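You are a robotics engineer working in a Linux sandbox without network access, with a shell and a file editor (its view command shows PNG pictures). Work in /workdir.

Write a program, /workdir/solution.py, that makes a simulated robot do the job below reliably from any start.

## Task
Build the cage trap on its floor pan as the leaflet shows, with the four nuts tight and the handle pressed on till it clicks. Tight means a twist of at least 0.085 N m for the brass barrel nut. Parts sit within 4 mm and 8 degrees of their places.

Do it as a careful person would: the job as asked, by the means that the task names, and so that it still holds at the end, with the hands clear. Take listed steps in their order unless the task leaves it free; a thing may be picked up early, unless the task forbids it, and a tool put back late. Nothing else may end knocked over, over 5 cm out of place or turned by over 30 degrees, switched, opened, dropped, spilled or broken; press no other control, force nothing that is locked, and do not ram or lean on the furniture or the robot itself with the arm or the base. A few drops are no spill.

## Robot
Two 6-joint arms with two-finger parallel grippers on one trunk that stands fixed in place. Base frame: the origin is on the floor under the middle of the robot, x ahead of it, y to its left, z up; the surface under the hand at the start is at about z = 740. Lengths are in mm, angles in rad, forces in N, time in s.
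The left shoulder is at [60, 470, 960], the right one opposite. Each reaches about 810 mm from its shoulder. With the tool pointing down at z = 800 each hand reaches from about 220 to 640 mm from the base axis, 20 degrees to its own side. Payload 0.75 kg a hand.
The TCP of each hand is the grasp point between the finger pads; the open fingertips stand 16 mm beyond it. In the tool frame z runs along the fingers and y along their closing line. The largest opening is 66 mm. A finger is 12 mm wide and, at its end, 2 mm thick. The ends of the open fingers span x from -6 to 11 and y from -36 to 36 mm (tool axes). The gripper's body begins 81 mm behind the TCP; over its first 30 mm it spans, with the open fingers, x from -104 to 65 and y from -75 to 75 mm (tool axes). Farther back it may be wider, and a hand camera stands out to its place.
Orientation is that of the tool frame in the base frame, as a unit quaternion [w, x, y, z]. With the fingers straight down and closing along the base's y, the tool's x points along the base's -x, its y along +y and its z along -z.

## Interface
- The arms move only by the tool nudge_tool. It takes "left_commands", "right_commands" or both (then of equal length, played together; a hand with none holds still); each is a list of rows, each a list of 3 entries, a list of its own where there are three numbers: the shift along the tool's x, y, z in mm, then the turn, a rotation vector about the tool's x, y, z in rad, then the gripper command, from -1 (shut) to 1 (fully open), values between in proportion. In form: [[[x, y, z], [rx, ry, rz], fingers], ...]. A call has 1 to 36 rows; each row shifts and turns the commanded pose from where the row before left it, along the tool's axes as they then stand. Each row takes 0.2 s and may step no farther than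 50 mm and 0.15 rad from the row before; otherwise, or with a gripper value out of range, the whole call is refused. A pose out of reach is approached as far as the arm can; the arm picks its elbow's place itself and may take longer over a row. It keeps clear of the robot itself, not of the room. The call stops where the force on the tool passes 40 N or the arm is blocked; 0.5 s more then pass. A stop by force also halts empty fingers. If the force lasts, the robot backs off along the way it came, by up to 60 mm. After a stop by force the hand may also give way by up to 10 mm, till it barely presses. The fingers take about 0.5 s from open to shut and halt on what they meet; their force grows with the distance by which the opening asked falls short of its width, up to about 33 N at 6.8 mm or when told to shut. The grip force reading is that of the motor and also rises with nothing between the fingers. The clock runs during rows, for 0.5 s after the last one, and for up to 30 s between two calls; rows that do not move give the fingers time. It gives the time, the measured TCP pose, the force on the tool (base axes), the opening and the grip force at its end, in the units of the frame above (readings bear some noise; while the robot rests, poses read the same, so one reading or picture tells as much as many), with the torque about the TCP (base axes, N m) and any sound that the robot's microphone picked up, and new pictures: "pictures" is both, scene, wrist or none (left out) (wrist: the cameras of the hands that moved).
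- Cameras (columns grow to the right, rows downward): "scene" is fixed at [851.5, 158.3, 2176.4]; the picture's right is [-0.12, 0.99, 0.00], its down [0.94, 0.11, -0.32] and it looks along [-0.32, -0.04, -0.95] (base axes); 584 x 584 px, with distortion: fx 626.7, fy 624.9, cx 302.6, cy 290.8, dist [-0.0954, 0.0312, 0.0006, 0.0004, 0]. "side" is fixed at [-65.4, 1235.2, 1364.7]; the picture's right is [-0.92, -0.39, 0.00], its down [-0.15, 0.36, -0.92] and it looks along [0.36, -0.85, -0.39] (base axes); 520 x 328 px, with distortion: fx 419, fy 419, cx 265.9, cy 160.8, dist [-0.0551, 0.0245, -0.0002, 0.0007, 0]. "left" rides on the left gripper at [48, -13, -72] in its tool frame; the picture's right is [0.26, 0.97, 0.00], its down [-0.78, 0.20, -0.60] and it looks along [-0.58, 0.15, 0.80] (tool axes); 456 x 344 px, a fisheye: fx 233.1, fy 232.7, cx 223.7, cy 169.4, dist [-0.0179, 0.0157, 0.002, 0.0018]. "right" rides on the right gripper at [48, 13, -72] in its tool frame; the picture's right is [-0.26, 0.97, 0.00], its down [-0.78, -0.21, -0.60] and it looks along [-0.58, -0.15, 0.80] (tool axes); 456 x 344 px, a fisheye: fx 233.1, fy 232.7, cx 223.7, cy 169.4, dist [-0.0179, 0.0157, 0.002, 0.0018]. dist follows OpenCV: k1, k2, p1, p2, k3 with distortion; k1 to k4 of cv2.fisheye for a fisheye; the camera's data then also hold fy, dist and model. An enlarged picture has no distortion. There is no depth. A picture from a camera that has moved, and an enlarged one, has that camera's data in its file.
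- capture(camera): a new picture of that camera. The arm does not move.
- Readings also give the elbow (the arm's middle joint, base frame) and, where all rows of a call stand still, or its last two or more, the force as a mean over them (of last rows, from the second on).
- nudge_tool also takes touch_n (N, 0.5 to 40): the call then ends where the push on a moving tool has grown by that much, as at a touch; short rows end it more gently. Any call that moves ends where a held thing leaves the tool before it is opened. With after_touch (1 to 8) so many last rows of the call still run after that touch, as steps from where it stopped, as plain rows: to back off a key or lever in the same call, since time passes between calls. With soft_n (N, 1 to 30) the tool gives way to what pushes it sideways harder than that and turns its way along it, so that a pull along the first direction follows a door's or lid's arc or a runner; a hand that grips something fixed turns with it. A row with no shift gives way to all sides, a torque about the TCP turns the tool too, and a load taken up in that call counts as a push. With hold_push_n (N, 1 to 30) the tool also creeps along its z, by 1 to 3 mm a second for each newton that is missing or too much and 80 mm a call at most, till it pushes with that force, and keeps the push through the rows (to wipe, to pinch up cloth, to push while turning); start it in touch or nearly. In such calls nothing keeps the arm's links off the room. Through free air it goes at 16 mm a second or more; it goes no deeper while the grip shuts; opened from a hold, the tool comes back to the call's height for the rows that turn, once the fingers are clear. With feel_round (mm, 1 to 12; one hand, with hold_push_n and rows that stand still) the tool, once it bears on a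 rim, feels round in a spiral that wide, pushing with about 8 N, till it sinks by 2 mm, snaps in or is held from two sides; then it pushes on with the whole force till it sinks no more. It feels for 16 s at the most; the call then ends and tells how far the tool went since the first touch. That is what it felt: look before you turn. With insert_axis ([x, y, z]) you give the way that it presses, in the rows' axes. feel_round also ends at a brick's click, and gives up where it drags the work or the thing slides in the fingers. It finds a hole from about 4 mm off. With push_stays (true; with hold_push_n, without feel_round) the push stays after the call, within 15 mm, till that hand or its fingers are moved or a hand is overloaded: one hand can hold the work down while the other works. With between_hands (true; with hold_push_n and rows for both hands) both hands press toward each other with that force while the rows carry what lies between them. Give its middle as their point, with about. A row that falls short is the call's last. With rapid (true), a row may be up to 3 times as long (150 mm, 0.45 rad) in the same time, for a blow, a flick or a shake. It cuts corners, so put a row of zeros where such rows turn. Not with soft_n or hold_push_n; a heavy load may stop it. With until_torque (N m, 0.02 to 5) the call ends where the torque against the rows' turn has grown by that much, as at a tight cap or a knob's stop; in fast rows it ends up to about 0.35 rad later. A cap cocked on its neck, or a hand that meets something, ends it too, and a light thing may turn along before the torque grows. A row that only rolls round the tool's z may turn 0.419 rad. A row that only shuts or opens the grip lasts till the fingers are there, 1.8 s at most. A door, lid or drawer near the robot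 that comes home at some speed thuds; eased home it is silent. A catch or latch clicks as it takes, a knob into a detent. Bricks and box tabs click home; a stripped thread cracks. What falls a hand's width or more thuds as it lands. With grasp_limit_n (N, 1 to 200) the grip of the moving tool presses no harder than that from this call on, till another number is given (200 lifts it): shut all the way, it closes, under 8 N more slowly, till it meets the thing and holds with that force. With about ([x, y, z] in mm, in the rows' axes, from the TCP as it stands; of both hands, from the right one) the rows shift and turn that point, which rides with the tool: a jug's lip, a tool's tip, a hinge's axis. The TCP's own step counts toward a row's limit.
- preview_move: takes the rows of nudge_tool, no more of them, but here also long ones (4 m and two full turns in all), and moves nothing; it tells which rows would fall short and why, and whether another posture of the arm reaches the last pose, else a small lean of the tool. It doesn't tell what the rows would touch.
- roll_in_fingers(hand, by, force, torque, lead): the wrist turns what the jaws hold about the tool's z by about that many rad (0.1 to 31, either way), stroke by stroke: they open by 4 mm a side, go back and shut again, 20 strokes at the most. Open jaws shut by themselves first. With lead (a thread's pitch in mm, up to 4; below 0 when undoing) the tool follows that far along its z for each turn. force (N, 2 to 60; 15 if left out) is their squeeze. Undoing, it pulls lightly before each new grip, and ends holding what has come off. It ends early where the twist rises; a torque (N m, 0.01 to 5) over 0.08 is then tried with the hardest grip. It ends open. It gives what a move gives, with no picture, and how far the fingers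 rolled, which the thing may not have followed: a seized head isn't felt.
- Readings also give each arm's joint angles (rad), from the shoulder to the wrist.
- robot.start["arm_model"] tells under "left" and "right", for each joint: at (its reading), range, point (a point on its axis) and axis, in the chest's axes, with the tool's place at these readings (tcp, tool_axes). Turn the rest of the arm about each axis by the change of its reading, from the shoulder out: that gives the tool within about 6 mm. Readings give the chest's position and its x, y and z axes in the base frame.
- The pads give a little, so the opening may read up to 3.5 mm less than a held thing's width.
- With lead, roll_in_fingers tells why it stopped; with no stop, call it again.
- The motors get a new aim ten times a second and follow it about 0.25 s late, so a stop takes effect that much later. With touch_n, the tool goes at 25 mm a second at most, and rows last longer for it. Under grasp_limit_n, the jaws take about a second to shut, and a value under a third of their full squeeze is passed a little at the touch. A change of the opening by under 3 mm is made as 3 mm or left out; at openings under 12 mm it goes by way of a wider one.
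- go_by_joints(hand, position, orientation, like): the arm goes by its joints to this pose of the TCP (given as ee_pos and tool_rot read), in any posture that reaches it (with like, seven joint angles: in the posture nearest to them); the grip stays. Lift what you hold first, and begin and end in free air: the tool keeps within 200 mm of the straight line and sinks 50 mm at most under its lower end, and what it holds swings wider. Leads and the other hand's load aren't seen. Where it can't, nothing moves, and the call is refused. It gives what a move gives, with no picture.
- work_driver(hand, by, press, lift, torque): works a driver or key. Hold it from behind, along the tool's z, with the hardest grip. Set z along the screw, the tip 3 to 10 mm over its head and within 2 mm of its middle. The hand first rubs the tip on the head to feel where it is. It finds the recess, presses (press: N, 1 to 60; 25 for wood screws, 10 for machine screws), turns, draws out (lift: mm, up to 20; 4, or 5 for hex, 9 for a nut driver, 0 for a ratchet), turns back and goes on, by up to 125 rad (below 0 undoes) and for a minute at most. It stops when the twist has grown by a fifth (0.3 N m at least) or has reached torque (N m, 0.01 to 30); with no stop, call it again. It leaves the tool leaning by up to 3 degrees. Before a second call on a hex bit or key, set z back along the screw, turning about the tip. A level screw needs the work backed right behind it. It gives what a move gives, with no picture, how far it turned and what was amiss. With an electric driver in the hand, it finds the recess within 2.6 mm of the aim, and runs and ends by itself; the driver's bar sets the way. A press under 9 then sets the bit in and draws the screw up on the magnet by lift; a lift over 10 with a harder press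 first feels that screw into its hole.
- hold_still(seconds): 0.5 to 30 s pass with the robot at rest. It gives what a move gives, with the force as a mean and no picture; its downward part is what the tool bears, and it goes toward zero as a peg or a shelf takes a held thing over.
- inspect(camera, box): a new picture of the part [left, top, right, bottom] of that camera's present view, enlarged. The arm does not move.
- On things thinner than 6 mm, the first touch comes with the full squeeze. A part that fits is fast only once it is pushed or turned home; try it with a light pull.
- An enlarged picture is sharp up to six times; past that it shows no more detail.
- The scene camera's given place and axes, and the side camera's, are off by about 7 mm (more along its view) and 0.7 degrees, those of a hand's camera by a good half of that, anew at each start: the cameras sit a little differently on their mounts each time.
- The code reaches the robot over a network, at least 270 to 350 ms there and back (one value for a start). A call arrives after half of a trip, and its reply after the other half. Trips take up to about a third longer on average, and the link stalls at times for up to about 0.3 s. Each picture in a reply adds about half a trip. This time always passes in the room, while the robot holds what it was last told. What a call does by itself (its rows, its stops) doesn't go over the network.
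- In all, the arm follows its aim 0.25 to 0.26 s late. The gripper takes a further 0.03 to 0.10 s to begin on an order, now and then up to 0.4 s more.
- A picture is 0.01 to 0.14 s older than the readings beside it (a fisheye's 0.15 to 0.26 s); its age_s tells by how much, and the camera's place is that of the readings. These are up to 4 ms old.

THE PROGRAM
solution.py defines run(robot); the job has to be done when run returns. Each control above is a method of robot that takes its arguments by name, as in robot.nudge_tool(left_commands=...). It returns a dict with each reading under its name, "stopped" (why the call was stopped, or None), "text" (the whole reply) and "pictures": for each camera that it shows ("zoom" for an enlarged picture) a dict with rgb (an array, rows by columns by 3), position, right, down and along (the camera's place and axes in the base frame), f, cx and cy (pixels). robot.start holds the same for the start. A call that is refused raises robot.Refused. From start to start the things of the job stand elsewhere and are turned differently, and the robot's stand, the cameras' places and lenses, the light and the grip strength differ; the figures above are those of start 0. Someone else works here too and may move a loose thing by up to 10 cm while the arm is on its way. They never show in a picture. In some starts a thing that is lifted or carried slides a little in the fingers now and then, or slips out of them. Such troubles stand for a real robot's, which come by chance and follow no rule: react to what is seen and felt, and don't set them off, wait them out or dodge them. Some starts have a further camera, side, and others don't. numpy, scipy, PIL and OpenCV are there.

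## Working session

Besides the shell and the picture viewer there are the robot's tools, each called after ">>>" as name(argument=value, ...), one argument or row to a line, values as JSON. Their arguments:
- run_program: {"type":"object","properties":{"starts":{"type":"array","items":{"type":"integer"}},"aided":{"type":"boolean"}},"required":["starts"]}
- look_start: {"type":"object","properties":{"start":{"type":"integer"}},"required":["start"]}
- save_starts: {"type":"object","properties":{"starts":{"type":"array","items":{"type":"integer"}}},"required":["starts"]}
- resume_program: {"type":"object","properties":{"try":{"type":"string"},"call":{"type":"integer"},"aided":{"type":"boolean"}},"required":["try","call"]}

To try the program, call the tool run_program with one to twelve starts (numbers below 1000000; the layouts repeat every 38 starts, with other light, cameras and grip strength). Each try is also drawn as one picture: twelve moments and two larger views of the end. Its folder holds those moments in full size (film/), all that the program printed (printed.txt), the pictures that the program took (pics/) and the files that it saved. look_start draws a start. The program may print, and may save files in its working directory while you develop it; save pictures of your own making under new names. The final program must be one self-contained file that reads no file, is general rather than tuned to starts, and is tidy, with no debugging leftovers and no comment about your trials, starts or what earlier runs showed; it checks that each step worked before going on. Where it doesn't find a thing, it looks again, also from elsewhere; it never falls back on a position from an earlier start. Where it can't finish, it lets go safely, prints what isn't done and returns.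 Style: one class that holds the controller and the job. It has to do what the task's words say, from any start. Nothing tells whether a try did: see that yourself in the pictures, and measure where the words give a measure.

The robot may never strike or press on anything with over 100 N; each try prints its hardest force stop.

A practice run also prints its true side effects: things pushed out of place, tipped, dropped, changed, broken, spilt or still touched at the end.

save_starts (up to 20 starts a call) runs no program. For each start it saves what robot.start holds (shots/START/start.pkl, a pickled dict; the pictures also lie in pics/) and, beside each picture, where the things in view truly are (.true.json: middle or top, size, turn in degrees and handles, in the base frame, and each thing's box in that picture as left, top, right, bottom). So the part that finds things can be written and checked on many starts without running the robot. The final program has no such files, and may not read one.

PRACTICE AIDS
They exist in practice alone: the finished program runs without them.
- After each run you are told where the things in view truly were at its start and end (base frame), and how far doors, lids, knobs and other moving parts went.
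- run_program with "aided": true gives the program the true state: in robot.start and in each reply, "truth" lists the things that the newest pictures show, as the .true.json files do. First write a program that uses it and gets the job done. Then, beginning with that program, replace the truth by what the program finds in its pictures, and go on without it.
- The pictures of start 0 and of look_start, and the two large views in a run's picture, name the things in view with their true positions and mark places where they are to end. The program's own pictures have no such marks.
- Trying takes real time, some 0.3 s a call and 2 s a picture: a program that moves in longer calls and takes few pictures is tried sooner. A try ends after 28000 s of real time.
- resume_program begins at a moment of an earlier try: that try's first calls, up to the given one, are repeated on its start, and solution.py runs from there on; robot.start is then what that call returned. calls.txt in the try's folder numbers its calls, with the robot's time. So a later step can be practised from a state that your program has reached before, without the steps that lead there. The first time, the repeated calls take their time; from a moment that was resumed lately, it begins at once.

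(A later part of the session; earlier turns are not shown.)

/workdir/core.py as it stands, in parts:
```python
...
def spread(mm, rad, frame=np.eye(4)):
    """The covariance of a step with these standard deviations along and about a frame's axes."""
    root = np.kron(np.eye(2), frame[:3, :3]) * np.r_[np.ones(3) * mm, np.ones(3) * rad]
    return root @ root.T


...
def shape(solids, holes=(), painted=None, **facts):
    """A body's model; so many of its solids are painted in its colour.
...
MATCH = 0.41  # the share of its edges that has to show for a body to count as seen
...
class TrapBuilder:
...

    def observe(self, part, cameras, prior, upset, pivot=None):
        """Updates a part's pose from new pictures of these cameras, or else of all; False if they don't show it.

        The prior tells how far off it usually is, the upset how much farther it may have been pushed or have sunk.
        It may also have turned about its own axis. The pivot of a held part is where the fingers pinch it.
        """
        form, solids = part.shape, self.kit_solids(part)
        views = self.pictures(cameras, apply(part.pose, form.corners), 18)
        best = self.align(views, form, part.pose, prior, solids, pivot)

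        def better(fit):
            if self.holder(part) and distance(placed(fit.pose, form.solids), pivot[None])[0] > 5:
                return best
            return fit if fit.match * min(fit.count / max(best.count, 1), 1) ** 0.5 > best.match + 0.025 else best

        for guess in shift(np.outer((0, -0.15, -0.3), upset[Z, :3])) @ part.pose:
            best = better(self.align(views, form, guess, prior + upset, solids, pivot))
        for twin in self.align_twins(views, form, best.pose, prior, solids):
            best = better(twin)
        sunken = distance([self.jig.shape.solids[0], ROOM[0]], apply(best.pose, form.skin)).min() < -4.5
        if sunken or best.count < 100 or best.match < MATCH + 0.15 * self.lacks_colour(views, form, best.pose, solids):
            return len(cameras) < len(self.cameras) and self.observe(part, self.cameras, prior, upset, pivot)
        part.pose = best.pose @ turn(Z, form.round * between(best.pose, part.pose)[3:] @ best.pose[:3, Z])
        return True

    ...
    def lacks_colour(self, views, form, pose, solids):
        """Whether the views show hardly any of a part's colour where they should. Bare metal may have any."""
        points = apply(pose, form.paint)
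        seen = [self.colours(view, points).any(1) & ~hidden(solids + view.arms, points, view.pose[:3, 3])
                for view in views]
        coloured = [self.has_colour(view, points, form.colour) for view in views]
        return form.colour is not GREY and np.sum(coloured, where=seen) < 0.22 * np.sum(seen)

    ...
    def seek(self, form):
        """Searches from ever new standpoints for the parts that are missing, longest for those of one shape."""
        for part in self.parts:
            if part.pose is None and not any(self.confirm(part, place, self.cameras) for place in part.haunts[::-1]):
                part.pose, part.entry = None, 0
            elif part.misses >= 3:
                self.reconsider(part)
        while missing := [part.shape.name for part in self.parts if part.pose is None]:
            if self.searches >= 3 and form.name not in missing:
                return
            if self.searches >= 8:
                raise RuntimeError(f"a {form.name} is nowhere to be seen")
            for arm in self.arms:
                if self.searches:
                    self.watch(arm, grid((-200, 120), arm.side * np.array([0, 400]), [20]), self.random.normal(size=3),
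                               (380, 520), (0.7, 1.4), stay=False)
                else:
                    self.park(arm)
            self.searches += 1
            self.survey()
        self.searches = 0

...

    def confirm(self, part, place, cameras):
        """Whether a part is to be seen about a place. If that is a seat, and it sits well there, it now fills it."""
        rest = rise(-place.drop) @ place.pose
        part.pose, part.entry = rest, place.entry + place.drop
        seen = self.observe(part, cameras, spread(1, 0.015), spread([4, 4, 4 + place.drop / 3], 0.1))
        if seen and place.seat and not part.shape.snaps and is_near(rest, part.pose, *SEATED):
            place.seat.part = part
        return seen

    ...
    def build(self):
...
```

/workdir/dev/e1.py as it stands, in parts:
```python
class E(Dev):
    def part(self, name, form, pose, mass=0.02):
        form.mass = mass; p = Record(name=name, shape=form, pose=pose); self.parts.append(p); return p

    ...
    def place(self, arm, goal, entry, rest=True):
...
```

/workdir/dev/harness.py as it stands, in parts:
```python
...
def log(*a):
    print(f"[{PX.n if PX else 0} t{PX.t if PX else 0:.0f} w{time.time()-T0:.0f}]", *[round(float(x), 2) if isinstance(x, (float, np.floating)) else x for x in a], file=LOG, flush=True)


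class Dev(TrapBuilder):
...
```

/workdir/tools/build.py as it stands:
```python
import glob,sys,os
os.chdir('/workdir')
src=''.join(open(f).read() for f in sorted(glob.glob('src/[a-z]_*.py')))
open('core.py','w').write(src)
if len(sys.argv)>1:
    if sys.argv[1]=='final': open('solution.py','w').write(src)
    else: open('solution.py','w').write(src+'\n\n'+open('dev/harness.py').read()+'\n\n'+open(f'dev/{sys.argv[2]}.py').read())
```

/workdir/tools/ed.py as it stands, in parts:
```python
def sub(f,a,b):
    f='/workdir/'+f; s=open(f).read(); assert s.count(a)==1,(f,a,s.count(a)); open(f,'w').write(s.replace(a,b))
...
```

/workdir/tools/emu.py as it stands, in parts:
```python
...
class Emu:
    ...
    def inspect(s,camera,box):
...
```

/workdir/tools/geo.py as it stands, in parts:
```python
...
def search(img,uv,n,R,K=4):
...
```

```bash
cd /workdir && for s in 68 69 70; do echo "--- $s"; cut -c1-170 runs/032_start$s/log.txt | grep -v "calib\|settle\|travel" | head -70; done
```

```text
--- 68
[5 t13 w17] register left True match 0.76 1057 step [ 10.55   8.21   5.68 -61.69  49.39 -24.05] moved [ -9.84  -8.04  -6.7   61.55 -48.79  23.84]
[7 t17 w22] register left True match 0.74 1005 step [ 5.59  2.2  -1.13 21.92  9.86 12.72] moved [ -5.51  -2.28   1.29 -21.59  -9.3  -12.33]
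[9 t25 w32] register left True match 0.72 960 step [-1.93  0.93 -0.32 -7.52 -1.24  0.33] moved [ 1.87 -0.81  0.3   7.23  1.18 -0.3 ]
[11 t29 w37] register left True match 0.75 973 step [ 0.19 -0.05  0.24 -0.24 -0.17 -0.38] moved [-0.16 -0.03 -0.2   0.26  0.14  0.29]
[13 t33 w43] register left True match 0.77 1000 step [ 0.07 -0.48  0.27  0.38 -1.41  1.93] moved [-0.04  0.44 -0.23 -0.2   1.45 -1.65]
[15 t37 w48] register left True match 0.73 782 step [ 0.32 -0.6   0.38 -1.93  0.99 -0.53] moved [-0.25  0.57 -0.37  0.56 -0.77 -0.08]
[17 t42 w54] register left True match 0.77 1079 step [ 0.01 -0.2   0.15 -0.08 -0.59  1.3 ] moved [ 0.02  0.16 -0.16 -0.15  0.43 -0.91]
[19 t46 w59] register left True match 0.76 1135 step [-0.07  0.41 -0.26 -1.3  -0.82  0.69] moved [ 0.05 -0.29  0.18  0.93  0.57 -0.29]
[21 t48 w64] register left True match 0.74 1119 step [-0.09  0.38 -0.27 -0.04  0.01  0.87] moved [ 0.08 -0.23  0.16  0.26  0.08 -0.43]
[24 t58 w74] register right True match 0.75 956 step [ 6.45  0.11  8.57 36.75 19.43  3.87] moved [ -6.17  -0.41  -8.67 -36.73 -19.12  -3.79]
[26 t62 w80] register right True match 0.72 839 step [ 6.98 -4.34  2.5  -2.1   1.22 -7.56] moved [-6.89  4.33 -2.28  1.97 -0.55  7.43]
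[28 t66 w85] register right True match 0.77 976 step [ 0.28  0.02 -0.11  2.55  5.26  2.16] moved [-0.2  -0.06  0.23 -2.57 -4.82 -2.16]
[30 t70 w90] register right True match 0.74 1095 step [-0.21 -0.32  0.19  1.41 -1.35  0.55] moved [ 0.15  0.22 -0.19 -1.15  1.19 -0.44]
[32 t77 w99] register right True match 0.76 881 step [-0.21  0.22  0.37 -1.16 -0.32 -0.8 ] moved [ 0.19 -0.2  -0.28  0.91  0.33  0.63]
[34 t80 w103] register right True match 0.77 937 step [-0.5   0.07  0.14 -0.61 -0.29 -0.7 ] moved [ 0.43 -0.06 -0.08  0.48  0.31  0.68]
[36 t83 w108] register right True match 0.72 971 step [-0.7   0.02  0.07 -0.2   0.14 -0.93] moved [ 0.57  0.03 -0.08  0.23  0.29  0.75]
[38 t88 w113] register right True match 0.75 1063 step [ 0.06  0.11  0.15  0.01 -0.47 -0.02] moved [-0.06 -0.05 -0.14 -0.04  0.14 -0.02]
[40 t90 w118] register right True match 0.75 1168 step [ 0.01  0.08 -0.02  0.29  0.76 -0.75] moved [-0.01 -0.04  0.02 -0.09 -0.27  0.35]
[44 t95 w126] register left True match 0.74 2063 step [-0.16  0.15  0.08 -0.57  0.71 -0.16] moved [ 0.15 -0.11  0.02  0.56 -0.48  0.12]
[47 t95 w132] register right True match 0.74 2048 step [ 0.56 -0.41  0.61 -0.73 -0.83 -0.44] moved [-0.49  0.34 -0.38  0.43  0.72  0.27]
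[50 t95 w138] register scene True match 0.77 2878 step [ 5.06 -2.08  1.86  3.52  1.21  1.57] moved [-4.8   1.99 -1.74 -3.45 -0.95 -1.54]
[76 t141 w274]   part bait cup (array([112.44, -65.18,   0.48]), array([-0.01,  0.01,  1.  ]))
[76 t141 w274]   part nut (array([-180.03, -345.03,   -0.02]), array([-0.,  0.,  1.]))
[76 t141 w274]   part nut (array([-142.94, -338.99,    0.  ]), array([-0.,  0.,  1.]))
[76 t141 w274]   part nut (array([ -41.86, -400.77,    0.25]), array([0., 0., 1.]))
[76 t141 w274]   part nut (array([-154.87, -419.89,    0.19]), array([-0.,  0.,  1.]))
[76 t141 w274]   part handle (array([-179.97, -214.01,   -0.02]), array([0., 0., 1.]))
[76 t141 w274]   part lever (array([-131.71,   20.17,    0.33]), array([0., 0., 1.]))
[76 t141 w275] ===== guard
[79 t153 w287] observe <genexpr> bait guard True match 0.65 0.64 0.66 0.64 406 step [ 1.   0.8 -0.1 19.9 -5.2  0.9] at [-104.   315.8   30.9] true [-105.  315.   31.]
[80 t156 w289]     l glide<take 3 at [-73.8 315.1  70.6] miss [ 0.3  0.1  0.4 -3.7  4.   2.7] F [1.4 0.3 0.8] [0.02 0.1  0.  ] o 23.2
[81 t158 w290]     l glide<take 4 at [-79.4 315.8  47.2] miss [ 1.1  0.3  1.1  0.4 -0.6  0.4] F [1.1 0.  1. ] [ 0.    0.05 -0.07] o 23.2
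[82 t159 w293] shut left (3, 200, np.float64(2.632027196425376e-17)) 2.0 31.1 F [ 3.1 -0.7  9.2] [ 0.01  0.19 -0.03]
[83 t161 w297]     l glide<<module> 4 at [-80.  315.3  78.1] miss [-0.4 -0.   0.2  0.5 -0.3  0.9] F [ 0.2  0.5 -2.4] [-0.01 -0.06  0.03] o 2.0 part [-104.2  316.1   31.4]
[84 t163 w300] SOUND None thud
[85 t164 w303] DROP at [-101.98  301.87  148.99]
[85 t164 w303] RECOVER RuntimeError: dropped
[88 t168 w306] ===== bait guard [-105.  315.    0.]
[92 t168 w314] observe confirm bait guard False match 0.53 0.62 0.68 0.66 262 step [0. 0. 0. 0. 0. 0.] at [-104.   315.8   30.9] true [-122.  318.   47.]
[121 t174 w354] saved drop_guard
[124 t174 w359] register left True match 0.74 2149 step [ 0.52  0.24  0.35 -0.95 -0.85  0.37] moved [-0.33 -0.2  -0.16  0.46  0.25 -0.12]
[128 t191 w366] register right True match 0.75 2026 step [ 0.05 -0.15  0.1   0.53  0.43 -0.41] moved [-0.04  0.11 -0.03 -0.31 -0.2   0.12]
[131 t191 w372] register scene True match 0.77 3069 step [ 0.34  0.03  0.06 -0.1   0.32  0.19] moved [-0.25 -0.02 -0.05  0.06 -0.23 -0.11]
[135 t203 w395]   part bait cup (array([112.44, -65.18,   0.48]), array([-0.01,  0.01,  1.  ]))
[135 t203 w395]   part nut (array([-180.03, -345.03,   -0.02]), array([-0.,  0.,  1.]))
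[135 t203 w395]   part nut (array([-142.94, -338.99,    0.  ]), array([-0.,  0.,  1.]))
[135 t203 w395]   part nut (array([ -41.86, -400.77,    0.25]), array([0., 0., 1.]))
[135 t203 w395]   part nut (array([-154.87, -419.89,    0.19]), array([-0.,  0.,  1.]))
[135 t203 w395]   part handle (array([-179.97, -214.01,   -0.02]), array([0., 0., 1.]))
[135 t203 w395]   part lever (array([-131.71,   20.17,    0.33]), array([0., 0., 1.]))
[135 t203 w395] PLAN bait guard left pinch [-23.65   0.    46.  ] z [-0.26  0.04 -0.97] ->  [-105.  315.    0.] [-0.26  0.   -0.97] q [-0.32  0.46  1.83 -0.19  1.12 -0.24
[138 t210 w404] observe <genexpr> bait guard True match 0.70 0.71 0.70 0.71 455 step [ 0.7  0.2 -0.   3.1 -0.9 -2.6] at [-121.2  318.2   46.6] true [-122.  318.   47.]
[139 t213 w406]     l glide<take 3 at [-90.7 313.3  87.2] miss [ 0.7 -0.2  1.3 -0.8 -1.4 -4.2] F [ 0.4 -0.3  2.1] [ 0.02  0.12 -0.01] o 23.2
[140 t214 w407]     l glide<take 4 at [-98.3 314.7  61.7] miss [-0.5  0.1  0.   0.3  3.1  1.8] F [1.5 0.3 1.5] [ 0.04  0.06 -0.02] o 23.2
[141 t216 w410] shut left (3, 200, np.float64(2.632027196425376e-17)) 2.0 31.0 F [ 2.1 -1.5  7.3] [ 0.06  0.25 -0.04]
[142 t217 w414]     l glide 3 at [-98.  314.8  75.6] miss [ 0.4  0.1 -0.6  0.7  0.5  0.7] F [ 0.  -0.4 -3.1] [-0.05 -0.1   0.07] o 2.0 part [-120.7  318.5   30.1]
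[144 t225 w422]     r traverse<watch<watch<put 23 at [-194.8  225.8  134.6] miss [-2.3  1.   1.5  1.9 -0.1  5.2] F [-0.8  0.1  0.6] [-0.06  0.06 -0.04] o 66.1
[146 t225 w426] observe gauge bait guard True match 0.58 0.62 0.61 0.62 520 step [ 0.3  0.2 -2.9  5.2 -1.2  4.8] at [-104.3  314.9   58.9] true [-105.  314.   62.]
[147 t228 w429]     l glide<offer<put 3 at [-86.3 315.1  76. ] miss [-0.   0.3  0.  -3.   1.1 -4.3] F [ 3.5 -1.2 -0.8] [-0.02  0.05  0.02] o 2.0 part [-102.6  315.3   25.
[148 t230 w434]     l offer<put 8 at [-82.2 315.   55.7] miss [-0.   0.2  0.3  0.3 -1.5  4.2] F [-4.2  2.3  0.4] [ 0.01 -0.1   0.02] o 2.0 part [-104.9  315.1    7.2]
[150 t230 w439] observe gauge bait guard True match 0.67 0.68 0.70 0.67 393 step [-0.2  0.3  0.6 11.3 -2.8  2.8] at [-105.2  315.4   38.8] true [-106.  315.   41.]
[151 t233 w445]     l glide<lower<put 2 at [-81.4 315.5  50.3] miss [0.6 0.9 0.7 1.7 1.1 3.4] F [ 0.2 -0.2  1.2] [ 0.07  0.03 -0.04] o 2.0 part [-104.4  315.9    2.6]
[152 t234 w449]     l glide<lower<put 2 at [-82.  315.6  46.2] miss [-0.   1.   1.2  0.9 -1.   6.3] F [0.9 0.5 1.2] [ 0.07  0.06 -0.02] o 2.0 part [-105.   315.9   -1.6]
[154 t238 w455]     l glide<back_off<put 5 at [-69.4 316.8  93.9] miss [-0.3  0.4 -0.5 -0.2 -2.5  5.6] F [-0.5 -0.9 -2.7] [-0.01 -0.09  0.02] o 12.9
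[156 t238 w458] observe confirm bait guard True match 0.64 0.52 0.64 0.63 442 step [  1.3   1.8  -0.9 -28.5  16.6   4.8] at [-103.7  316.8   30.1] true [-105.  315.   31.
[157 t238 w461] saved guard
[157 t238 w462] ===== long
[160 t244 w471] observe <genexpr> long panel True match 0.75 0.76 0.76 0.76 536 step [ 0.  -0.  -0.2  1.   5.6  0.5] at [ 85.  300.   49.8] true [ 85. 300.  50.]
[161 t247 w472]     l glide<take 3 at [ 85.8 314.7 104.4] miss [ 0.5 -0.4  0.8 -4.1 -3.2  2. ] F [1.  0.  0.5] [ 0.    0.06 -0.08] o 23.0
[162 t249 w474]     l glide<take 4 at [ 84.8 299.5  83.7] miss [-0.4 -0.4 -0.1 -1.   1.8  0.3] F [-0.3  0.4  0.9] [-0.01  0.11 -0.02] o 23.0
--- 69
[5 t13 w17] register left True match 0.75 1005 step [ -3.12  -3.73   3.85 -22.89  -1.03 -17.6 ] moved [ 3.04  3.89 -3.77 22.85  1.01 17.58]
[7 t18 w23] register left True match 0.72 1076 step [5.21 0.98 2.06 8.56 5.03 3.42] moved [-5.16 -1.   -2.03 -8.5  -4.82 -3.36]
[9 t22 w28] register left True match 0.73 1019 step [ 0.9   3.   -2.71 -4.29  2.45 -0.38] moved [-0.88 -2.94  2.68  4.08 -2.23  0.38]
[11 t27 w34] register left True match 0.73 880 step [ 0.66 -0.09  0.35 -0.58  0.65  0.75] moved [-0.47  0.16 -0.28  0.39 -0.21 -0.83]
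[13 t30 w37] register left True match 0.7 948 step [-0.23 -0.13 -0.07  0.39 -0.65 -0.84] moved [ 0.18  0.12  0.06 -0.39  0.57  0.42]
[15 t34 w47] register left True match 0.73 951 step [ 1.1  -0.8   0.25  1.53  2.99 -0.68] moved [-0.96  0.66 -0.31 -1.67 -2.29  0.98]
[17 t38 w51] register left True match 0.72 1154 step [-0.23  0.16 -0.1  -1.03 -0.03 -1.49] moved [ 0.1  -0.12  0.01  0.63 -0.04  0.78]
[19 t42 w56] register left True match 0.72 1006 step [-0.26 -0.05 -0.28 -0.19 -0.56 -0.55] moved [0.16 0.   0.17 0.09 0.44 0.23]
[21 t45 w60] register left True match 0.73 1040 step [ 0.41 -0.11  0.12  0.77  1.38 -1.06] moved [-0.25  0.07 -0.07 -0.48 -0.92  0.5 ]
[24 t54 w68] register right True match 0.77 1125 step [  2.73 -10.7   11.3   38.31  31.59 -25.13] moved [ -2.62  10.14 -11.82 -38.17 -31.54  25.12]
[26 t59 w74] register right True match 0.76 877 step [  1.17  -5.03   0.5   -2.46  -4.72 -10.78] moved [-1.17  5.06 -0.31  2.35  5.11 10.65]
[28 t63 w79] register right True match 0.76 877 step [ 1.91 -4.6  -3.69 -2.34 -2.87 -0.58] moved [-1.93  4.57  3.72  2.3   2.72  0.77]
[30 t67 w84] register right True match 0.74 1057 step [ 0.53  2.05  1.63 -0.81  1.61 -1.39] moved [-0.44 -1.95 -1.57  0.67 -1.36  1.32]
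[32 t69 w87] register right True match 0.76 1012 step [ 0.16  0.18  0.02 -0.52  0.06 -0.21] moved [-0.1  -0.1  -0.05  0.32 -0.15  0.14]
[34 t76 w94] register right True match 0.77 880 step [-0.06 -0.17 -0.34  0.52  0.21  0.49] moved [ 0.05  0.14  0.3  -0.53 -0.18 -0.28]
[36 t80 w99] register right True match 0.75 1130 step [ 0.42  0.09  0.34 -0.26  1.05 -0.3 ] moved [-0.29 -0.06 -0.26  0.18 -0.79  0.2 ]
[38 t83 w103] register right True match 0.77 1064 step [-0.17  0.11 -0.13 -0.13  0.36  0.29] moved [ 0.12 -0.08  0.12  0.13  0.11 -0.08]
[40 t85 w106] register right True match 0.73 1118 step [0.06 0.07 0.18 0.35 0.45 0.61] moved [-0.04 -0.03 -0.14 -0.17 -0.34 -0.27]
[44 t90 w115] register left True match 0.72 2102 step [ 0.1   0.53  0.21 -1.48 -0.51  0.24] moved [-0.17 -0.41 -0.1   1.21  0.26 -0.28]
[47 t90 w121] register right True match 0.74 2013 step [-0.08  0.15  0.31 -0.43  0.14  0.31] moved [ 0.1  -0.11 -0.12  0.28 -0.1  -0.1 ]
[50 t90 w128] register scene True match 0.78 3222 step [ -0.3    0.75  -0.02 -11.25   0.91   0.86] moved [ 0.28 -0.63 -0.03 11.13 -0.94 -0.88]
[76 t135 w259]   part bait cup (array([-121.64,   43.46,    0.31]), array([-0.02,  0.02,  1.  ]))
[76 t135 w259]   part nut (array([-127.91, -294.97,   -0.12]), array([0., 0., 1.]))
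[76 t135 w259]   part nut (array([-123.93, -137.01,   -0.12]), array([0., 0., 1.]))
[76 t135 w259]   part nut (array([-137.91, -374.04,   -0.11]), array([0., 0., 1.]))
[76 t135 w259]   part nut (array([ -47.8 , -348.05,   -0.16]), array([-0.,  0.,  1.]))
[76 t135 w259]   part handle (array([-131.97, -438.14,   -0.17]), array([0., 0., 1.]))
[76 t135 w259]   part lever (array([-211.1 , -154.84,  -11.03]), array([-1.  , -0.06, -0.04]))
[76 t135 w260] ===== long
[79 t148 w272] observe <genexpr> long panel True match 0.70 0.70 0.72 0.71 619 step [-0.  -0.1 -0.   1.4  1.7  1. ] at [ 85.  299.9  50. ] true [ 85. 300.  50.]
[80 t151 w273]     l glide<take 3 at [ 86.  385.9 105.4] miss [ 1.   0.2  1.4 -2.1 -2.9  0.6] F [1.6 0.6 0.8] [-0.01  0.08 -0.03] o 23.4
[81 t153 w275]     l glide<take 4 at [ 84.1 370.4  84.6] miss [-0.9 -0.2  0.5 -2.8 -0.4  2.3] F [0.  0.4 1.4] [ 0.02  0.07 -0.06] o 23.4
[82 t154 w277] shut left (3, 200, np.float64(0.0)) 1.8 32.7 F [1.5 1.1 3.5] [-0.11  0.   -0.06]
[83 t155 w280]     l glide<<module> 4 at [ 84.5 370.7 112.6] miss [ 0.1  0.4 -2.8  2.6  6.5  0.3] F [ 1.7  0.  -2.6] [ 0.04 -0.06  0.03] o 1.8 part [ 84.3 300.7  28.1]
[84 t157 w284] SOUND None thud
[85 t158 w287] DROP at [100.93 199.8  117.89]
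[85 t158 w287] RECOVER RuntimeError: dropped
[88 t162 w290] ===== long panel [ 85. 300.   0.]
[92 t162 w297] observe confirm long panel False match 0.38 0.37 0.39 0.36 770 step [0. 0. 0. 0. 0. 0.] at [ 85.  299.9  50. ] true [ 20. 300.  50.]
[127 t169 w352] saved drop_long
[130 t169 w357] register left True match 0.7 2119 step [ 0.45  0.09  0.57 -0.43 -0.56 -0.29] moved [-0.26 -0.08 -0.32  0.07  0.09  0.01]
[134 t187 w363] register right True match 0.74 2112 step [-0.26 -0.03 -0.08  0.09  0.45  0.49] moved [ 0.18 -0.    0.1  -0.11 -0.16 -0.14]
[137 t187 w369] register scene True match 0.78 3146 step [-0.6  -0.36  0.01  0.3  -0.5   0.04] moved [ 0.45  0.27 -0.01 -0.23  0.37 -0.04]
[189 t266 w539]   part bait cup (array([-121.64,   43.46,    0.31]), array([-0.02,  0.02,  1.  ]))
[189 t266 w539]   part nut (array([-127.91, -294.97,   -0.12]), array([0., 0., 1.]))
[189 t266 w539]   part nut (array([-123.93, -137.01,   -0.12]), array([0., 0., 1.]))
[189 t266 w539]   part nut (array([-137.91, -374.04,   -0.11]), array([0., 0., 1.]))
[189 t266 w539]   part nut (array([ -47.8 , -348.05,   -0.16]), array([-0.,  0.,  1.]))
[189 t266 w539]   part handle (array([-131.97, -438.14,   -0.17]), array([0., 0., 1.]))
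[189 t266 w539]   part lever (array([-211.1 , -154.84,  -11.03]), array([-1.  , -0.06, -0.04]))
[190 t273 w543]     l traverse<watch<watch<seek 8 at [-53.8 273.9 301.1] miss [-1.5  0.2 -0.8  1.6  1.7 -4. ] F [-3.2  1.7 -2.1] [ 0.   -0.1   0.02] o 66.1
[191 t277 w546]     r traverse<watch<watch<seek 13 at [-244.2  -98.   267.4] miss [-2.4 -0.1  1.5 -0.8  1.9 -0.4] F [-0.9 -4.8 -0.6] [0.07 0.06 0.07] o 66.1
[194 t277 w551] register left True match 0.73 2554 step [-0.3   0.15 -0.05  0.6   0.55 -0.02] moved [ 0.1  -0.05  0.03 -0.01 -0.02 -0.07]
[197 t277 w557] register right True match 0.75 2488 step [-0.16 -0.12 -0.08 -0.58  2.39  0.82] moved [ 0.04  0.05  0.01  0.07 -0.65 -0.16]
[200 t277 w563] register scene True match 0.78 2757 step [ 0.07 -0.05  0.04  0.02  0.09 -0.02] moved [-0.05  0.03 -0.02 -0.02 -0.05  0.01]
[218 t308 w621]   part bait cup (array([-121.64,   43.46,    0.31]), array([-0.02,  0.02,  1.  ]))
[218 t308 w621]   part nut (array([-127.91, -294.97,   -0.12]), array([0., 0., 1.]))
[218 t308 w621]   part nut (array([-123.93, -137.01,   -0.12]), array([0., 0., 1.]))
[218 t308 w621]   part nut (array([-137.91, -374.04,   -0.11]), array([0., 0., 1.]))
[218 t308 w621]   part nut (array([ -47.8 , -348.05,   -0.16]), array([-0.,  0.,  1.]))
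[218 t308 w621]   part handle (array([-131.97, -438.14,   -0.17]), array([0., 0., 1.]))
[218 t308 w621]   part lever (array([-211.1 , -154.84,  -11.03]), array([-1.  , -0.06, -0.04]))
[218 t308 w629] PLAN long panel left pinch [87.86 -0.   11.17] z [ 0.26 -0.96 -0.05] -> air [-73.97  -8.56 191.89] [-0.17 -0.95  0.25] q [-0.38  0.82  1.54 -1.93  1.6   2
[221 t321 w642] observe <genexpr> long panel True match 0.69 0.71 0.69 0.69 998 step [ 1.3  0.4 -0.1  9.1 -5.6 -6. ] at [149.9 275.7  -4.6] true [152. 276.  -6.]
[222 t324 w644]     l glide<take 3 at [110.5 371.1  29. ] miss [ 1.2 -0.6  0.8 -0.4 -0.2 -1.4] F [-4.6  0.1  1.2] [-0.09  0.03 -0.05] o 10.1
[223 t326 w647]     l glide<take 4 at [117.8 371.3  14.4] miss [  6.3   8.1   9.5  -4.5 -26.1  16.8] F [2.1 1.7 5.9] [ 0.04  0.08 -0.19] o 9.4
[223 t326 w647] RECOVER RuntimeError: the left hand is held up
[225 t329 w653]     l glide<back_off<recover<recover 5 at [104.6 412.   39. ] miss [-2.  -0.7 -0.8  0.5  7.3 -8.1] F [ 3.5  1.3 -2.4] [ 0.03 -0.01  0.09] o 10.1
[227 t330 w666] PLAN long panel left pinch [85.61  0.   11.62] z [ 0.3  -0.95 -0.06] -> air [-100.39  126.51  190.57] [ 0.4  -0.92  0.02] q [-0.33  0.17  2.55 -2.31  1.31
[230 t337 w676] observe <genexpr> long panel True match 0.69 0.68 0.70 0.69 968 step [ 0.4 -0.  -0.2  3.   4.9 -1. ] at [150.4 275.6  -4.8] true [152. 276.  -6.]
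--- 70
[5 t12 w17] register left True match 0.75 986 step [-12.47  -3.21  -6.78  22.77 -44.97  -6.99] moved [ 12.69   3.44   6.14 -22.76  44.83   7.02]
[7 t18 w24] register left True match 0.75 1019 step [ 6.53 -1.7  -1.5  23.73 -2.7  -0.16] moved [ -6.69   1.71   1.2  -23.57   1.89   0.13]
[9 t22 w30] register left True match 0.77 967 step [-1.78 -1.02  1.03 -1.2   0.63  0.23] moved [ 1.78  1.01 -1.15  1.01 -0.52 -0.12]
[11 t26 w36] register left True match 0.75 938 step [-0.35 -0.35 -0.57  0.45 -1.8   1.84] moved [ 0.26  0.3   0.51 -0.42  1.51 -1.44]
[13 t29 w40] register left True match 0.78 874 step [-0.17  0.14 -0.35 -0.44  0.03  1.95] moved [ 0.11 -0.12  0.31  0.06 -0.15 -1.38]
[15 t33 w46] register left True match 0.77 1072 step [-0.08  0.37 -0.51 -0.57  0.69 -0.33] moved [ 0.12 -0.28  0.45  0.58 -0.49  0.26]
[17 t36 w50] register left True match 0.76 1098 step [-0.59  0.23 -0.52 -0.07 -0.3  -0.3 ] moved [ 0.39 -0.15  0.38  0.08  0.45  0.12]
[19 t39 w54] register left True match 0.74 1007 step [-0.12 -0.02 -0.15 -0.6  -1.02 -1.23] moved [ 0.06 -0.01  0.09  0.34  0.52  0.55]
[21 t42 w58] register left True match 0.77 806 step [ 0.17 -0.06 -0.21  1.87  1.05  0.87] moved [-0.08  0.13  0.13 -0.96 -0.44 -0.41]
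[24 t51 w67] register right True match 0.78 1125 step [  1.35   0.91  -1.28  -4.52  33.86 -12.88] moved [ -1.37  -0.92   1.23   4.49 -33.81  12.88]
[26 t57 w73] register right True match 0.74 996 step [ 1.3   2.84  1.5  20.07  3.87  2.46] moved [ -1.21  -2.93  -1.35 -19.9   -3.49  -2.35]
[28 t60 w77] register right True match 0.76 905 step [-0.33  0.6   0.44  0.86 -0.17 -0.77] moved [ 0.36 -0.59 -0.47 -0.78  0.3   0.67]
[30 t64 w83] register right True match 0.76 1073 step [-0.2  -1.65 -0.22  3.1   0.69  3.05] moved [ 0.25  1.43  0.28 -2.69 -0.44 -2.68]
[32 t67 w86] register right True match 0.77 1060 step [-0.01 -0.6  -0.    0.55 -0.41  0.21] moved [ 0.02  0.59  0.06 -0.65  0.36 -0.55]
[34 t70 w90] register right True match 0.75 1070 step [-0.22 -0.22 -0.18  0.58 -0.16  0.45] moved [ 0.13  0.19  0.14 -0.39  0.16 -0.4 ]
[36 t75 w96] register right True match 0.74 841 step [ 0.13  0.21  0.23 -0.09 -0.3  -0.18] moved [-0.13 -0.1  -0.18  0.02 -0.02  0.06]
[38 t79 w101] register right True match 0.76 967 step [-0.2   0.06 -0.13  1.13  0.39  0.92] moved [ 0.11 -0.01  0.18 -0.84 -0.26 -0.35]
[40 t82 w105] register right True match 0.75 928 step [-0.14  0.06 -0.01 -0.38 -0.51  0.27] moved [ 0.08 -0.04 -0.    0.18  0.27 -0.08]
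[44 t86 w114] register left True match 0.76 2082 step [-0.17  0.19 -0.11 -0.78  0.17 -0.  ] moved [ 0.14 -0.14  0.14  0.7  -0.12  0.  ]
[47 t86 w119] register right True match 0.73 2097 step [-0.08  0.45  0.51 -0.38 -0.02 -0.01] moved [ 0.1  -0.25 -0.28  0.25 -0.02  0.13]
[50 t86 w125] register scene True match 0.78 2663 step [ 2.79 -0.39 -0.28  5.07  0.9   1.08] moved [-2.51  0.34  0.29 -5.01 -0.65 -1.07]
[76 t132 w257]   part bait cup (array([-145.17,   24.16,    0.41]), array([0.02, 0.02, 1.  ]))
[76 t132 w257]   part nut (array([-195.84,  -44.32,   -0.21]), array([-0.,  0.,  1.]))
[76 t132 w257]   part nut (array([-153.89, -284.17,   -0.49]), array([-0., -0.,  1.]))
[76 t132 w257]   part nut (array([-134.88, -366.27,   -0.38]), array([-0., -0.,  1.]))
[76 t132 w257]   part nut (array([-152.88, -415.36,   -0.36]), array([0., 0., 1.]))
[76 t132 w257]   part handle (array([-197.87, -132.06,    0.03]), array([-0.,  0.,  1.]))
[76 t132 w257]   part lever (array([-136.17, -210.14,   -0.17]), array([0., 0., 1.]))
[76 t132 w258] ===== long
[79 t145 w271] observe <genexpr> long panel True match 0.69 0.70 0.71 0.70 657 step [  1.2   0.9  -0.    4.9 -16.3   1.1] at [ 21.2 300.9  50. ] true [ 20. 300.  50.]
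[80 t148 w273]     l glide<take 3 at [ 20.1 385.5 104.4] miss [-0.1 -1.   0.2  1.6  1.4 -2.9] F [1.3 0.3 1.1] [ 0.01  0.11 -0.07] o 23.0
[81 t150 w274]     l glide<take 4 at [ 19.5 371.4  84.2] miss [-1.  -0.  -0.1  0.3  0.7 -2.5] F [ 0.  -0.6  1.4] [ 0.    0.09 -0.09] o 23.0
[82 t151 w276] shut left (3, 200, np.float64(0.0)) 2.2 31.9 F [-0.6  0.6  3.6] [ 0.06 -0.02 -0.06]
[83 t152 w280]     l glide<<module> 4 at [ 17.9 372.  113.5] miss [-1.2  0.5 -1.3  2.4 -2.6 -4.6] F [ 0.5 -0.4 -2.5] [ 0.04 -0.06  0.06] o 2.2 part [ 18.9 301.8  30. ]
[84 t155 w284] SOUND None thud
[85 t156 w285] DROP at [ 19.77 271.45 227.62]
[85 t156 w285] RECOVER RuntimeError: dropped
[88 t160 w288] ===== long panel [ 20. 300.   0.]
[92 t160 w297] observe confirm long panel False match 0.47 0.50 0.51 0.47 605 step [0. 0. 0. 0. 0. 0.] at [ 21.2 300.9  50. ] true [-26. 320.  36.]
[122 t167 w349] saved drop_long
[125 t167 w353] register left True match 0.76 2349 step [ 0.42  0.17  0.09 -3.63 -0.87  1.55] moved [-0.23 -0.17 -0.03  1.49  0.16 -0.61]
[129 t184 w359] register right True match 0.72 2086 step [ 0.02 -0.05 -0.13 -0.83  0.82  0.35] moved [-0.   -0.02  0.07  0.38 -0.29 -0.2 ]
[132 t184 w364] register scene True match 0.75 2802 step [-0.1   0.14  0.06 -0.06 -0.05 -0.03] moved [ 0.07 -0.11 -0.05  0.06  0.04  0.02]
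[152 t215 w429]   part bait cup (array([-145.17,   24.16,    0.41]), array([0.02, 0.02, 1.  ]))
[152 t215 w429]   part nut (array([-195.84,  -44.32,   -0.21]), array([-0.,  0.,  1.]))
[152 t215 w429]   part nut (array([-153.89, -284.17,   -0.49]), array([-0., -0.,  1.]))
[152 t215 w429]   part nut (array([-134.88, -366.27,   -0.38]), array([-0., -0.,  1.]))
[152 t215 w429]   part nut (array([-152.88, -415.36,   -0.36]), array([0., 0., 1.]))
[152 t215 w429]   part handle (array([-197.87, -132.06,    0.03]), array([-0.,  0.,  1.]))
[152 t215 w429]   part lever (array([-136.17, -210.14,   -0.17]), array([0., 0., 1.]))
[152 t215 w441] PLAN long panel left pinch [86.26  0.    8.85] z [ 0.82 -0.5  -0.29] -> air [-180.58  -29.86  196.18] [-0.11 -0.6  -0.79] q [-0.91  0.59  0.94 -0.48  1.18
[158 t234 w471] observe observe long panel False match 0.48 0.49 0.48 0.47 502 step [0. 0. 0. 0. 0. 0.] at [-13.8 324.7   7.7] true [-26. 320.  36.]
[158 t234 w471] observe <genexpr> long panel False match 0.48 0.49 0.48 0.47 502 step [0. 0. 0. 0. 0. 0.] at [-13.8 324.7   7.7] true [-26. 320.  36.]
[163 t240 w492] observe observe long panel False match 0.45 0.37 0.41 0.48 508 step [0. 0. 0. 0. 0. 0.] at [-13.8 324.7   7.7] true [-26. 320.  36.]
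[163 t240 w492] observe <genexpr> long panel False match 0.45 0.37 0.41 0.48 508 step [0. 0. 0. 0. 0. 0.] at [-13.8 324.7   7.7] true [-26. 320.  36.]
[163 t240 w492] RECOVER RuntimeError: the long panel is not where it was
[169 t246 w513] observe confirm long panel False match 0.52 0.52 0.52 0.52 603 step [0. 0. 0. 0. 0. 0.] at [ 21.2 300.9  50. ] true [-26. 320.  36.]
[173 t256 w527] register left True match 0.76 2256 step [-0.04  0.01  0.09  0.54 -0.01  0.51] moved [ 0.01  0.01 -0.07 -0.26  0.01 -0.13]
[176 t256 w533] register right True match 0.72 2122 step [-0.02  0.01 -0.01 -0.12  0.79  0.21] moved [ 0.02 -0.01  0.02  0.01 -0.28 -0.05]
[179 t256 w539] register scene True match 0.76 2778 step [ 0.19 -0.31  0.08  0.24  0.21  0.11] moved [-0.12  0.2  -0.05 -0.17 -0.13 -0.06]
[231 t340 w718]   part bait cup (array([-145.17,   24.16,    0.41]), array([0.02, 0.02, 1.  ]))
[231 t340 w718]   part nut (array([-195.84,  -44.32,   -0.21]), array([-0.,  0.,  1.]))
[231 t340 w718]   part nut (array([-153.89, -284.17,   -0.49]), array([-0., -0.,  1.]))
[231 t340 w718]   part nut (array([-134.88, -366.27,   -0.38]), array([-0., -0.,  1.]))
[231 t340 w718]   part nut (array([-152.88, -415.36,   -0.36]), array([0., 0., 1.]))
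[231 t340 w718]   part handle (array([-197.87, -132.06,    0.03]), array([-0.,  0.,  1.]))
[231 t340 w718]   part lever (array([-136.17, -210.14,   -0.17]), array([0., 0., 1.]))
[232 t348 w722]     l traverse<watch<watch<seek 7 at [-228.7  316.3  242.5] miss [ 0.   0.6 -0.3 -4.5 -1.3 -1.4] F [ 0.9 -2.   0.9] [0.06 0.09 0.08] o 65.9
[233 t351 w725]     r traverse<watch<watch<seek 10 at [-203.2 -170.9  262.7] miss [ 0.1  3.1  0.  -0.1  0.6  3.3] F [ 0.3 -0.2 -0.3] [-0.05  0.05 -0.06] o 65.9
[236 t351 w730] register left True match 0.76 2430 step [-0.14  0.14 -0.5   1.01  0.31 -0.63] moved [ 0.05 -0.16  0.46 -0.15 -0.01  0.27]
```

```bash
cd /workdir && cat > tools/dsum.py <<'EOF'
import re,glob,sys,numpy as np
for f in sorted(glob.glob(f'/workdir/runs/{sys.argv[1]}_*/log.txt')):
    print('\n##',f.split('/')[-2], [l.strip() for l in open(f.replace('log.txt','printed.txt')) if 'FAILED' in l or 'RECOVERED' in l],end='')
    on=False
    for l in open(f):
        if 'DROP' in l: on=True; print('\n  DROP',end=' ')
        if re.search(r'===== \w+$',l.strip()): on=False
        if not on: continue
        m=re.search(r'\[(\d+) .*observe (\S+) (.*) (True|False) match ([\d. ]+) (\d+) step.* at \[(.*)\] true \[(.*)\]',l)
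        if m and m[2]!='observe':
            e=np.linalg.norm(np.array(m[7].split(),float)-np.array(m[8].split(),float))
            print(f"{m[1]}{m[2][:2].replace('<g','lo')}{m[4][0]}{max(map(float,m[5].split())):.2f}/{e:.0f}",end=' ')
        elif 'RECOVER' in l: print('!'+l.split('Error: ')[-1].strip().replace('the ','')[-18:]+'!',end=' ')
        elif 'part bait cup' in l: print('S',end=' ')
        elif '=====' in l: print(l.split('=====')[1].split('[')[0],end='')
EOF
python3 tools/dsum.py 032
```

```text
## 032_start68 ['guard RECOVERED', 'long FAILED limit', 'shutter RECOVERED']
  DROP !dropped!  bait guard 92coF0.68/24 S 138loT0.71/1 146gaT0.62/3 150gaT0.70/2 156coT0.64/2 
  DROP !dropped!  long panel 174coT0.56/55 177loT0.60/55 185gaT0.62/51 189gaT0.63/53 193gaT0.62/51 ! missed its way in! 198gaT0.63/52 203gaT0.64/52 207gaT0.62/51 ! missed its way in! 212gaT0.62/52 217gaT0.64/54 222gaT0.58/54 ! missed its way in! 227gaT0.62/54 232gaT0.63/54 238gaT0.58/55 ! missed its way in! 243gaT0.60/54 248gaT0.66/54 253gaT0.62/37 ! missed its way in! 258gaT0.64/36 263gaT0.66/36 269gaT0.65/35 ! missed its way in! 274gaT0.65/35 
  DROP !dropped!  shutter 293coF0.20/72 S 339loT0.77/1 349gaT0.82/0 360gaT0.79/1 371gaT0.78/1 376gaT0.77/1 381coT0.78/1 
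## 032_start69 ['long FAILED limit', 'roof RECOVERED', 'end FAILED limit']
  DROP !dropped!  long panel 92coF0.39/65 S S 221loT0.71/3 !ft hand is held up! 230loT0.70/2 !ft hand is held up! 239loT0.71/1 ! panel has shifted! S 296loT0.72/0 !ft hand is held up! 305loT0.72/1 !mm instead of 3 mm! 323loF0.47/30 323loF0.47/30 328loF0.49/30 328loF0.49/30 !s not where it was! 
  DROP !dropped!  roof 346coF0.38/41 S 403loT0.76/1 411gaT0.72/1 416coT0.74/1 
  DROP !dropped!  end panel 432coT0.68/105 437enF0.40/105 437loF0.40/105 441enF0.41/105 441loF0.41/105 !s not where it was! 446coF0.58/109 S S 584loT0.63/8 592gaT0.58/5 596gaT0.60/6 601gaT0.57/6 605gaT0.58/6 609gaT0.56/3 613gaT0.58/7 617gaT0.54/6 621gaT0.56/7 625gaT0.57/5 !mm above its place! 632gaT0.59/4 
## 032_start70 ['long FAILED limit', 'shutter FAILED not found', 'end FAILED limit']
  DROP !dropped!  long panel 92coF0.51/53 S 158loF0.49/31 158loF0.49/31 163loF0.48/31 163loF0.48/31 !s not where it was! 169coF0.52/53 S S 292loT0.54/51 !mm instead of 3 mm! 303loT0.49/50 !mm instead of 3 mm! 314loT0.46/49 !mm instead of 3 mm! S 376loT0.60/51 !mm instead of 3 mm! 388loT0.48/51 !mm instead of 3 mm! 
  DROP !dropped!  shutter 413coF0.34/811 S S 
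  DROP !dropped!  end panel 502coF0.50/86 S S 624loT0.70/0 !mm instead of 3 mm! 641enF0.45/42 641loF0.45/42 646enF0.36/42 646loF0.36/42 !s not where it was! 652coF0.35/42 S 698loT0.65/8 ! panel has shifted! 
## 032_start71 ['shutter FAILED not found', 'long FAILED limit', 'guard FAILED limit']
  DROP !dropped!  shutter 93coF0.52/825 S S 216loT0.52/768 !hutter has shifted! 226loF0.34/768 228loT0.44/779 !hutter has shifted! 239loF0.29/779 244loF0.31/779 !s not where it was! 250coF0.37/779 S S 
  DROP !dropped!  long panel 314coF0.54/58 S 372loF0.51/80 372loF0.51/80 377loF0.54/80 377loF0.54/80 !s not where it was! 383coF0.55/61 S 403loF0.42/75 403loF0.42/75 408loF0.42/75 408loF0.42/75 !s not where it was! 414coT0.56/45 417loT0.69/49 !mm instead of 3 mm! 428loT0.71/46 !mm instead of 3 mm! 439loT0.66/43 !mm instead of 3 mm! S 464loT0.68/18 !rm has no free way! 473gaT0.81/5 
  DROP !dropped!  bait guard 491coT0.50/805 494loT0.72/805 !mm instead of 3 mm! 505loT0.72/804 !mm instead of 3 mm! 516loT0.60/806 !mm instead of 3 mm! S 612loT0.75/804 !mm instead of 3 mm! 623loT0.66/804 !mm instead of 3 mm! 634loT0.70/804 !mm instead of 3 mm! 
## 032_start72 ['end FAILED not found', 'guard RECOVERED', 'long FAILED limit']
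  DROP !dropped!  end panel 93coF0.43/121 S S 
  DROP !dropped!  bait guard 263coT0.55/32 266loT0.46/32 ! guard has shifted! 275baF0.40/32 275loF0.40/32 277loT0.47/35 ! guard has shifted! 286baT0.41/36 286loT0.41/36 !mm instead of 3 mm! S 342loT0.66/3 ! guard has shifted! 348loT0.73/3 357gaT0.67/2 368gaT0.73/1 378gaT0.66/1 382gaT0.70/1 387coT0.61/1 
  DROP !dropped!  long panel 405coF0.42/49 S S 544loT0.68/4 !mm instead of 3 mm! 555loT0.76/5 !mm instead of 3 mm! 566loT0.72/4 !mm instead of 3 mm! S 596loT0.55/17 !mm instead of 3 mm! 609loT0.60/32 !s now measured one! 626coT0.61/31 629loT0.69/22 ! panel has shifted! 
## 032_start73 ['guard FAILED limit', 'long RECOVERED', 'shutter FAILED not found']
  DROP !dropped!  bait guard 92coT0.77/87 95loT0.45/87 !mm instead of 3 mm! 106loT0.46/87 !mm instead of 3 mm! 117loT0.50/87 !mm instead of 3 mm! S 172loT0.67/4 !mm instead of 3 mm! 184loT0.67/3 ! guard has shifted! 191loT0.68/3 !mm instead of 3 mm! 
  DROP !dropped!  long panel 217coT0.69/2 220loT0.71/2 227gaT0.75/1 !arm does not reach! 232gaT0.76/1 237gaT0.77/1 241gaT0.77/1 246coT0.77/1 
  DROP !dropped!  shutter 264coF0.43/877 S S 
## 032_start74 ['long RECOVERED', 'roof RECOVERED', 'end FAILED limit']
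  DROP !dropped!  long panel 92coF0.39/38 S 156loT0.71/1 !mm instead of 3 mm! 168loT0.67/1 176gaT0.79/5 186gaT0.76/2 197gaT0.77/1 201gaT0.78/3 206gaT0.76/1 209gaT0.78/1 215coT0.78/1 
  DROP !dropped!  roof 231coF0.30/47 S 280loT0.60/3 !m instead of 16 mm! 291loT0.60/2 !m instead of 16 mm! 303loT0.59/1 311gaT0.53/1 316coT0.57/1 
  DROP !dropped!  end panel 333coF0.46/80 S S 438loT0.70/58 !ft hand is held up! 446gaT0.61/63 !ft hand is held up! 452gaT0.61/62 !ft hand is held up! 458gaT0.64/62 !ft hand is held up! 464gaT0.65/62 !ft hand is held up! 470gaT0.65/60 !ft hand is held up! 476gaT0.67/60 
## 032_start75 ['long FAILED limit', 'shutter FAILED limit', 'end FAILED limit']
  DROP !dropped!  long panel 93coF0.23/33 S 151loT0.74/4 !mm instead of 3 mm! 167loT0.53/39 ! panel has shifted! 173loT0.67/35 ! panel has shifted! S 230loT0.68/32 ! panel has shifted! 236loT0.57/29 !mm instead of 3 mm! 247loT0.69/29 !mm instead of 3 mm! 
  DROP !dropped!  shutter 270coF0.25/82 S 320loT0.55/35 !m instead of 40 mm! 331loT0.56/35 !m instead of 40 mm! 342loT0.56/35 !m instead of 40 mm! S 371loF0.38/27 376loF0.38/27 !s not where it was! 382coT0.52/35 386loT0.56/35 !m instead of 40 mm! 397loT0.56/35 !m instead of 40 mm! 
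  DROP !dropped!  end panel 420coF0.24/82 S S 538loT0.44/67 ! panel has shifted! 544loT0.48/81 ! panel has shifted! 550loT0.42/84 !s now measured one! 564coF0.25/145 S 586loT0.63/32 ! panel has shifted! 592loT0.65/28 ! panel has shifted! 599loT0.63/23 ! panel has shifted! 
```

```bash
cd /workdir && cp -r src bak/src_1835 && cat > /tmp/e.py <<'EOF'
import sys; sys.path.insert(0,'/workdir/tools')
from ed import *
import inspect; print(inspect.getsource(sub))
EOF
python3 /tmp/e.py; grep -n "slotted\|distinct" src/*.py | cut -c1-170
```

```text
def sub(f,a,b):
    f='/workdir/'+f; s=open(f).read(); assert s.count(a)==1,(f,a,s.count(a)); open(f,'w').write(s.replace(a,b))

src/a_head.py:220:                   distinct=0.2,  # how clearly its edges have to show when it is sought
src/a_head.py:222:                   slotted=False,  # whether it goes into grooves
src/b_kit.py:103:                 mass=4e-6 * half_length * height, likes=spun(UPRIGHT, 2), slotted=True, drops=drops, distinct=0.11,
src/b_kit.py:145:                 likes=spun(UPRIGHT, 2), slotted=True, drops=(0, 8), rests=spun(turn(X, [0, np.pi / 2]), 48),
src/b_kit.py:160:                 name="nut", colour=YELLOW, mass=0.015, round=True, distinct=0.14,
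src/b_kit.py:170:                 name="lever", colour=BLUE, mass=0.01, painted=1, distinct=0.14, twins=spun(UPRIGHT, 10),
src/f_find.py:121:        """The best fit of a part that rests somehow near a spot; its score tells how distinct its edges are."""
src/f_find.py:165:                if (fit and fit.match > 0.9 * MATCH and fit.score > form.distinct
src/g_plan.py:63:        kinds = [(flying, True, 0, 40)] + [(standing, False, 0, 14)] * (not form.slotted)
src/g_plan.py:64:        if side := np.round(part.pose[Z, X]) * (not form.slotted):
src/g_plan.py:100:            distinct = order[np.sort(np.unique(picks[order], return_index=True)[1])[:8]]
src/g_plan.py:101:            kept = np.r_[distinct, order[:10]]
src/g_plan.py:106:        for pick, step, room in zip(picks[:len(distinct)], steps, (ratings[:, 1] - 0.8).clip(-6, 0)):
src/g_plan.py:165:        if form.slotted and not (holder or part.entry):  # for a fallen panel, any firm grasp is a step forward
src/h_job.py:31:        self.shut(arm, hold.width, part.shape.squeeze, part.shape.slotted * norm(arm.skew[3:]))
src/h_job.py:40:        if part.shape.slotted and part.entry:
src/h_job.py:76:        tools = (self.zigzag(form, entry) if form.slotted else [rise(3) @ entry]) @ inv(arm.grip)
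src/h_job.py:79:            self.settle(arm, tools[0], np.array([1, 1, 2.5]) + 0.5 * form.slotted, apply(arm.grip, form.corners[::2]))
src/h_job.py:80:        if form.slotted:
src/h_job.py:110:                if form.slotted:
```

```bash
cd /workdir && cat > /tmp/e.py <<'EOF'
import sys; sys.path.insert(0,'/workdir/tools')
from ed import *
sub('src/f_find.py','def observe(self, part, cameras, prior, upset, pivot=None):','def observe(self, part, cameras, prior, upset, pivot=None, least=MATCH):')
sub('src/f_find.py','''        if sunken or best.count < 100 or best.match < MATCH + 0.15 * self.lacks_colour(views, form, best.pose, solids):
            return len(cameras) < len(self.cameras) and self.observe(part, self.cameras, prior, upset, pivot)''',
'''        pale = self.lacks_colour(views, form, best.pose, solids)
        if sunken or best.count < 100 or best.match < max(least, MATCH + 0.15 * pale):
            return len(cameras) < len(self.cameras) and self.observe(part, self.cameras, prior, upset, pivot, least)''')
sub('src/f_find.py','''            if part.pose is None and not any(self.confirm(part, place, self.cameras) for place in part.haunts[::-1]):
''','''            least = MATCH + 0.16 * part.shape.slotted  # a panel's edges are easily taken for those of other things
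            if part.pose is None and not any(self.confirm(part, at, self.cameras, least) for at in part.haunts[::-1]):
''')
sub('src/h_job.py','def confirm(self, part, place, cameras):','def confirm(self, part, place, cameras, least=MATCH):')
sub('src/h_job.py','spread([4, 4, 4 + place.drop / 3], 0.1))','spread([4, 4, 4 + place.drop / 3], 0.1), None, least)')
EOF
python3 /tmp/e.py && cat > dev/job.py <<'EOF'
def run(robot):
    b = Dev(robot)
    try:
        b.build()
    except Exception:
        log(traceback.format_exc()); print(traceback.format_exc()[-300:])
    log('END', 'cpu', time.process_time())
EOF
python3 tools/build.py && awk 'length>120' core.py; grep -n "def pictures" -A16 src/d_vision.py; cd tools && OMP_NUM_THREADS=1 timeout -s INT 300 python3 mock.py 6 2>&1 | tail -3
```

```text
32:    def pictures(self, cameras, points, margin=12.0):
33-        return [view for view in (self.look(camera, points, margin) for camera in cameras) if view]
34-
35-    def new_view(self, camera, picture):
36-        """A picture with its camera's pose and with the arms as they stood in it."""
37-        arms = [each for arm in self.arms for each in self.arm_solids(arm, lens=arm is not camera)]
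38-        return Record(camera=camera, joints=camera.joints, pose=self.camera_pose(camera), arms=arms, maps={},
39-                      image=picture["rgb"].astype(np.float32), focal=picture["f"],
40-                      centre=np.array([picture["cx"], picture["cy"]]) - 0.5, size=np.array(picture["rgb"].shape[1::-1]))
41-
42-    @staticmethod
43-    def project(view, points, pose=np.eye(4)):
44-        local = apply(inv(view.pose) @ pose, points)
45-        return local[..., :2] / np.maximum(local[..., 2:], 1) * view.focal + view.centre
46-
47-    def outline(self, view, form, pose, solids):
48-        """The edge points of a shape that a view should show, with their pixels and normals."""
6 (50, 0) OK sim 908 calls 411 pics 152 cpu 21 plan 12 route 4  |trea L |cup L |guar L |post Rdown L,  R,  Rdown L,  R |pane L,  L |pane L |roof Rair-68/206 L |nut L (l2.4/15),  R (r1.6/38),  R (l5.2/0),  R (r2.7/8) |hand L3.0 |leve R |shut L
```

```bash
cd /workdir && cat > /tmp/e.py <<'EOF'
import sys; sys.path.insert(0,'/workdir/tools')
from ed import *
sub('src/f_find.py','''        pale = self.lacks_colour(views, form, best.pose, solids)
        if sunken or best.count < 100 or best.match < max(least, MATCH + 0.15 * pale):
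''','''        if (sunken or best.count < 100
                or best.match < max(least, MATCH + 0.15 * self.lacks_colour(views, form, best.pose, solids))):
''')
EOF
python3 /tmp/e.py && python3 tools/build.py dev job && awk 'length>120' core.py; df -h /workdir | tail -1
```

```text
/dev/vda        252G   16G   66G  19% /
```

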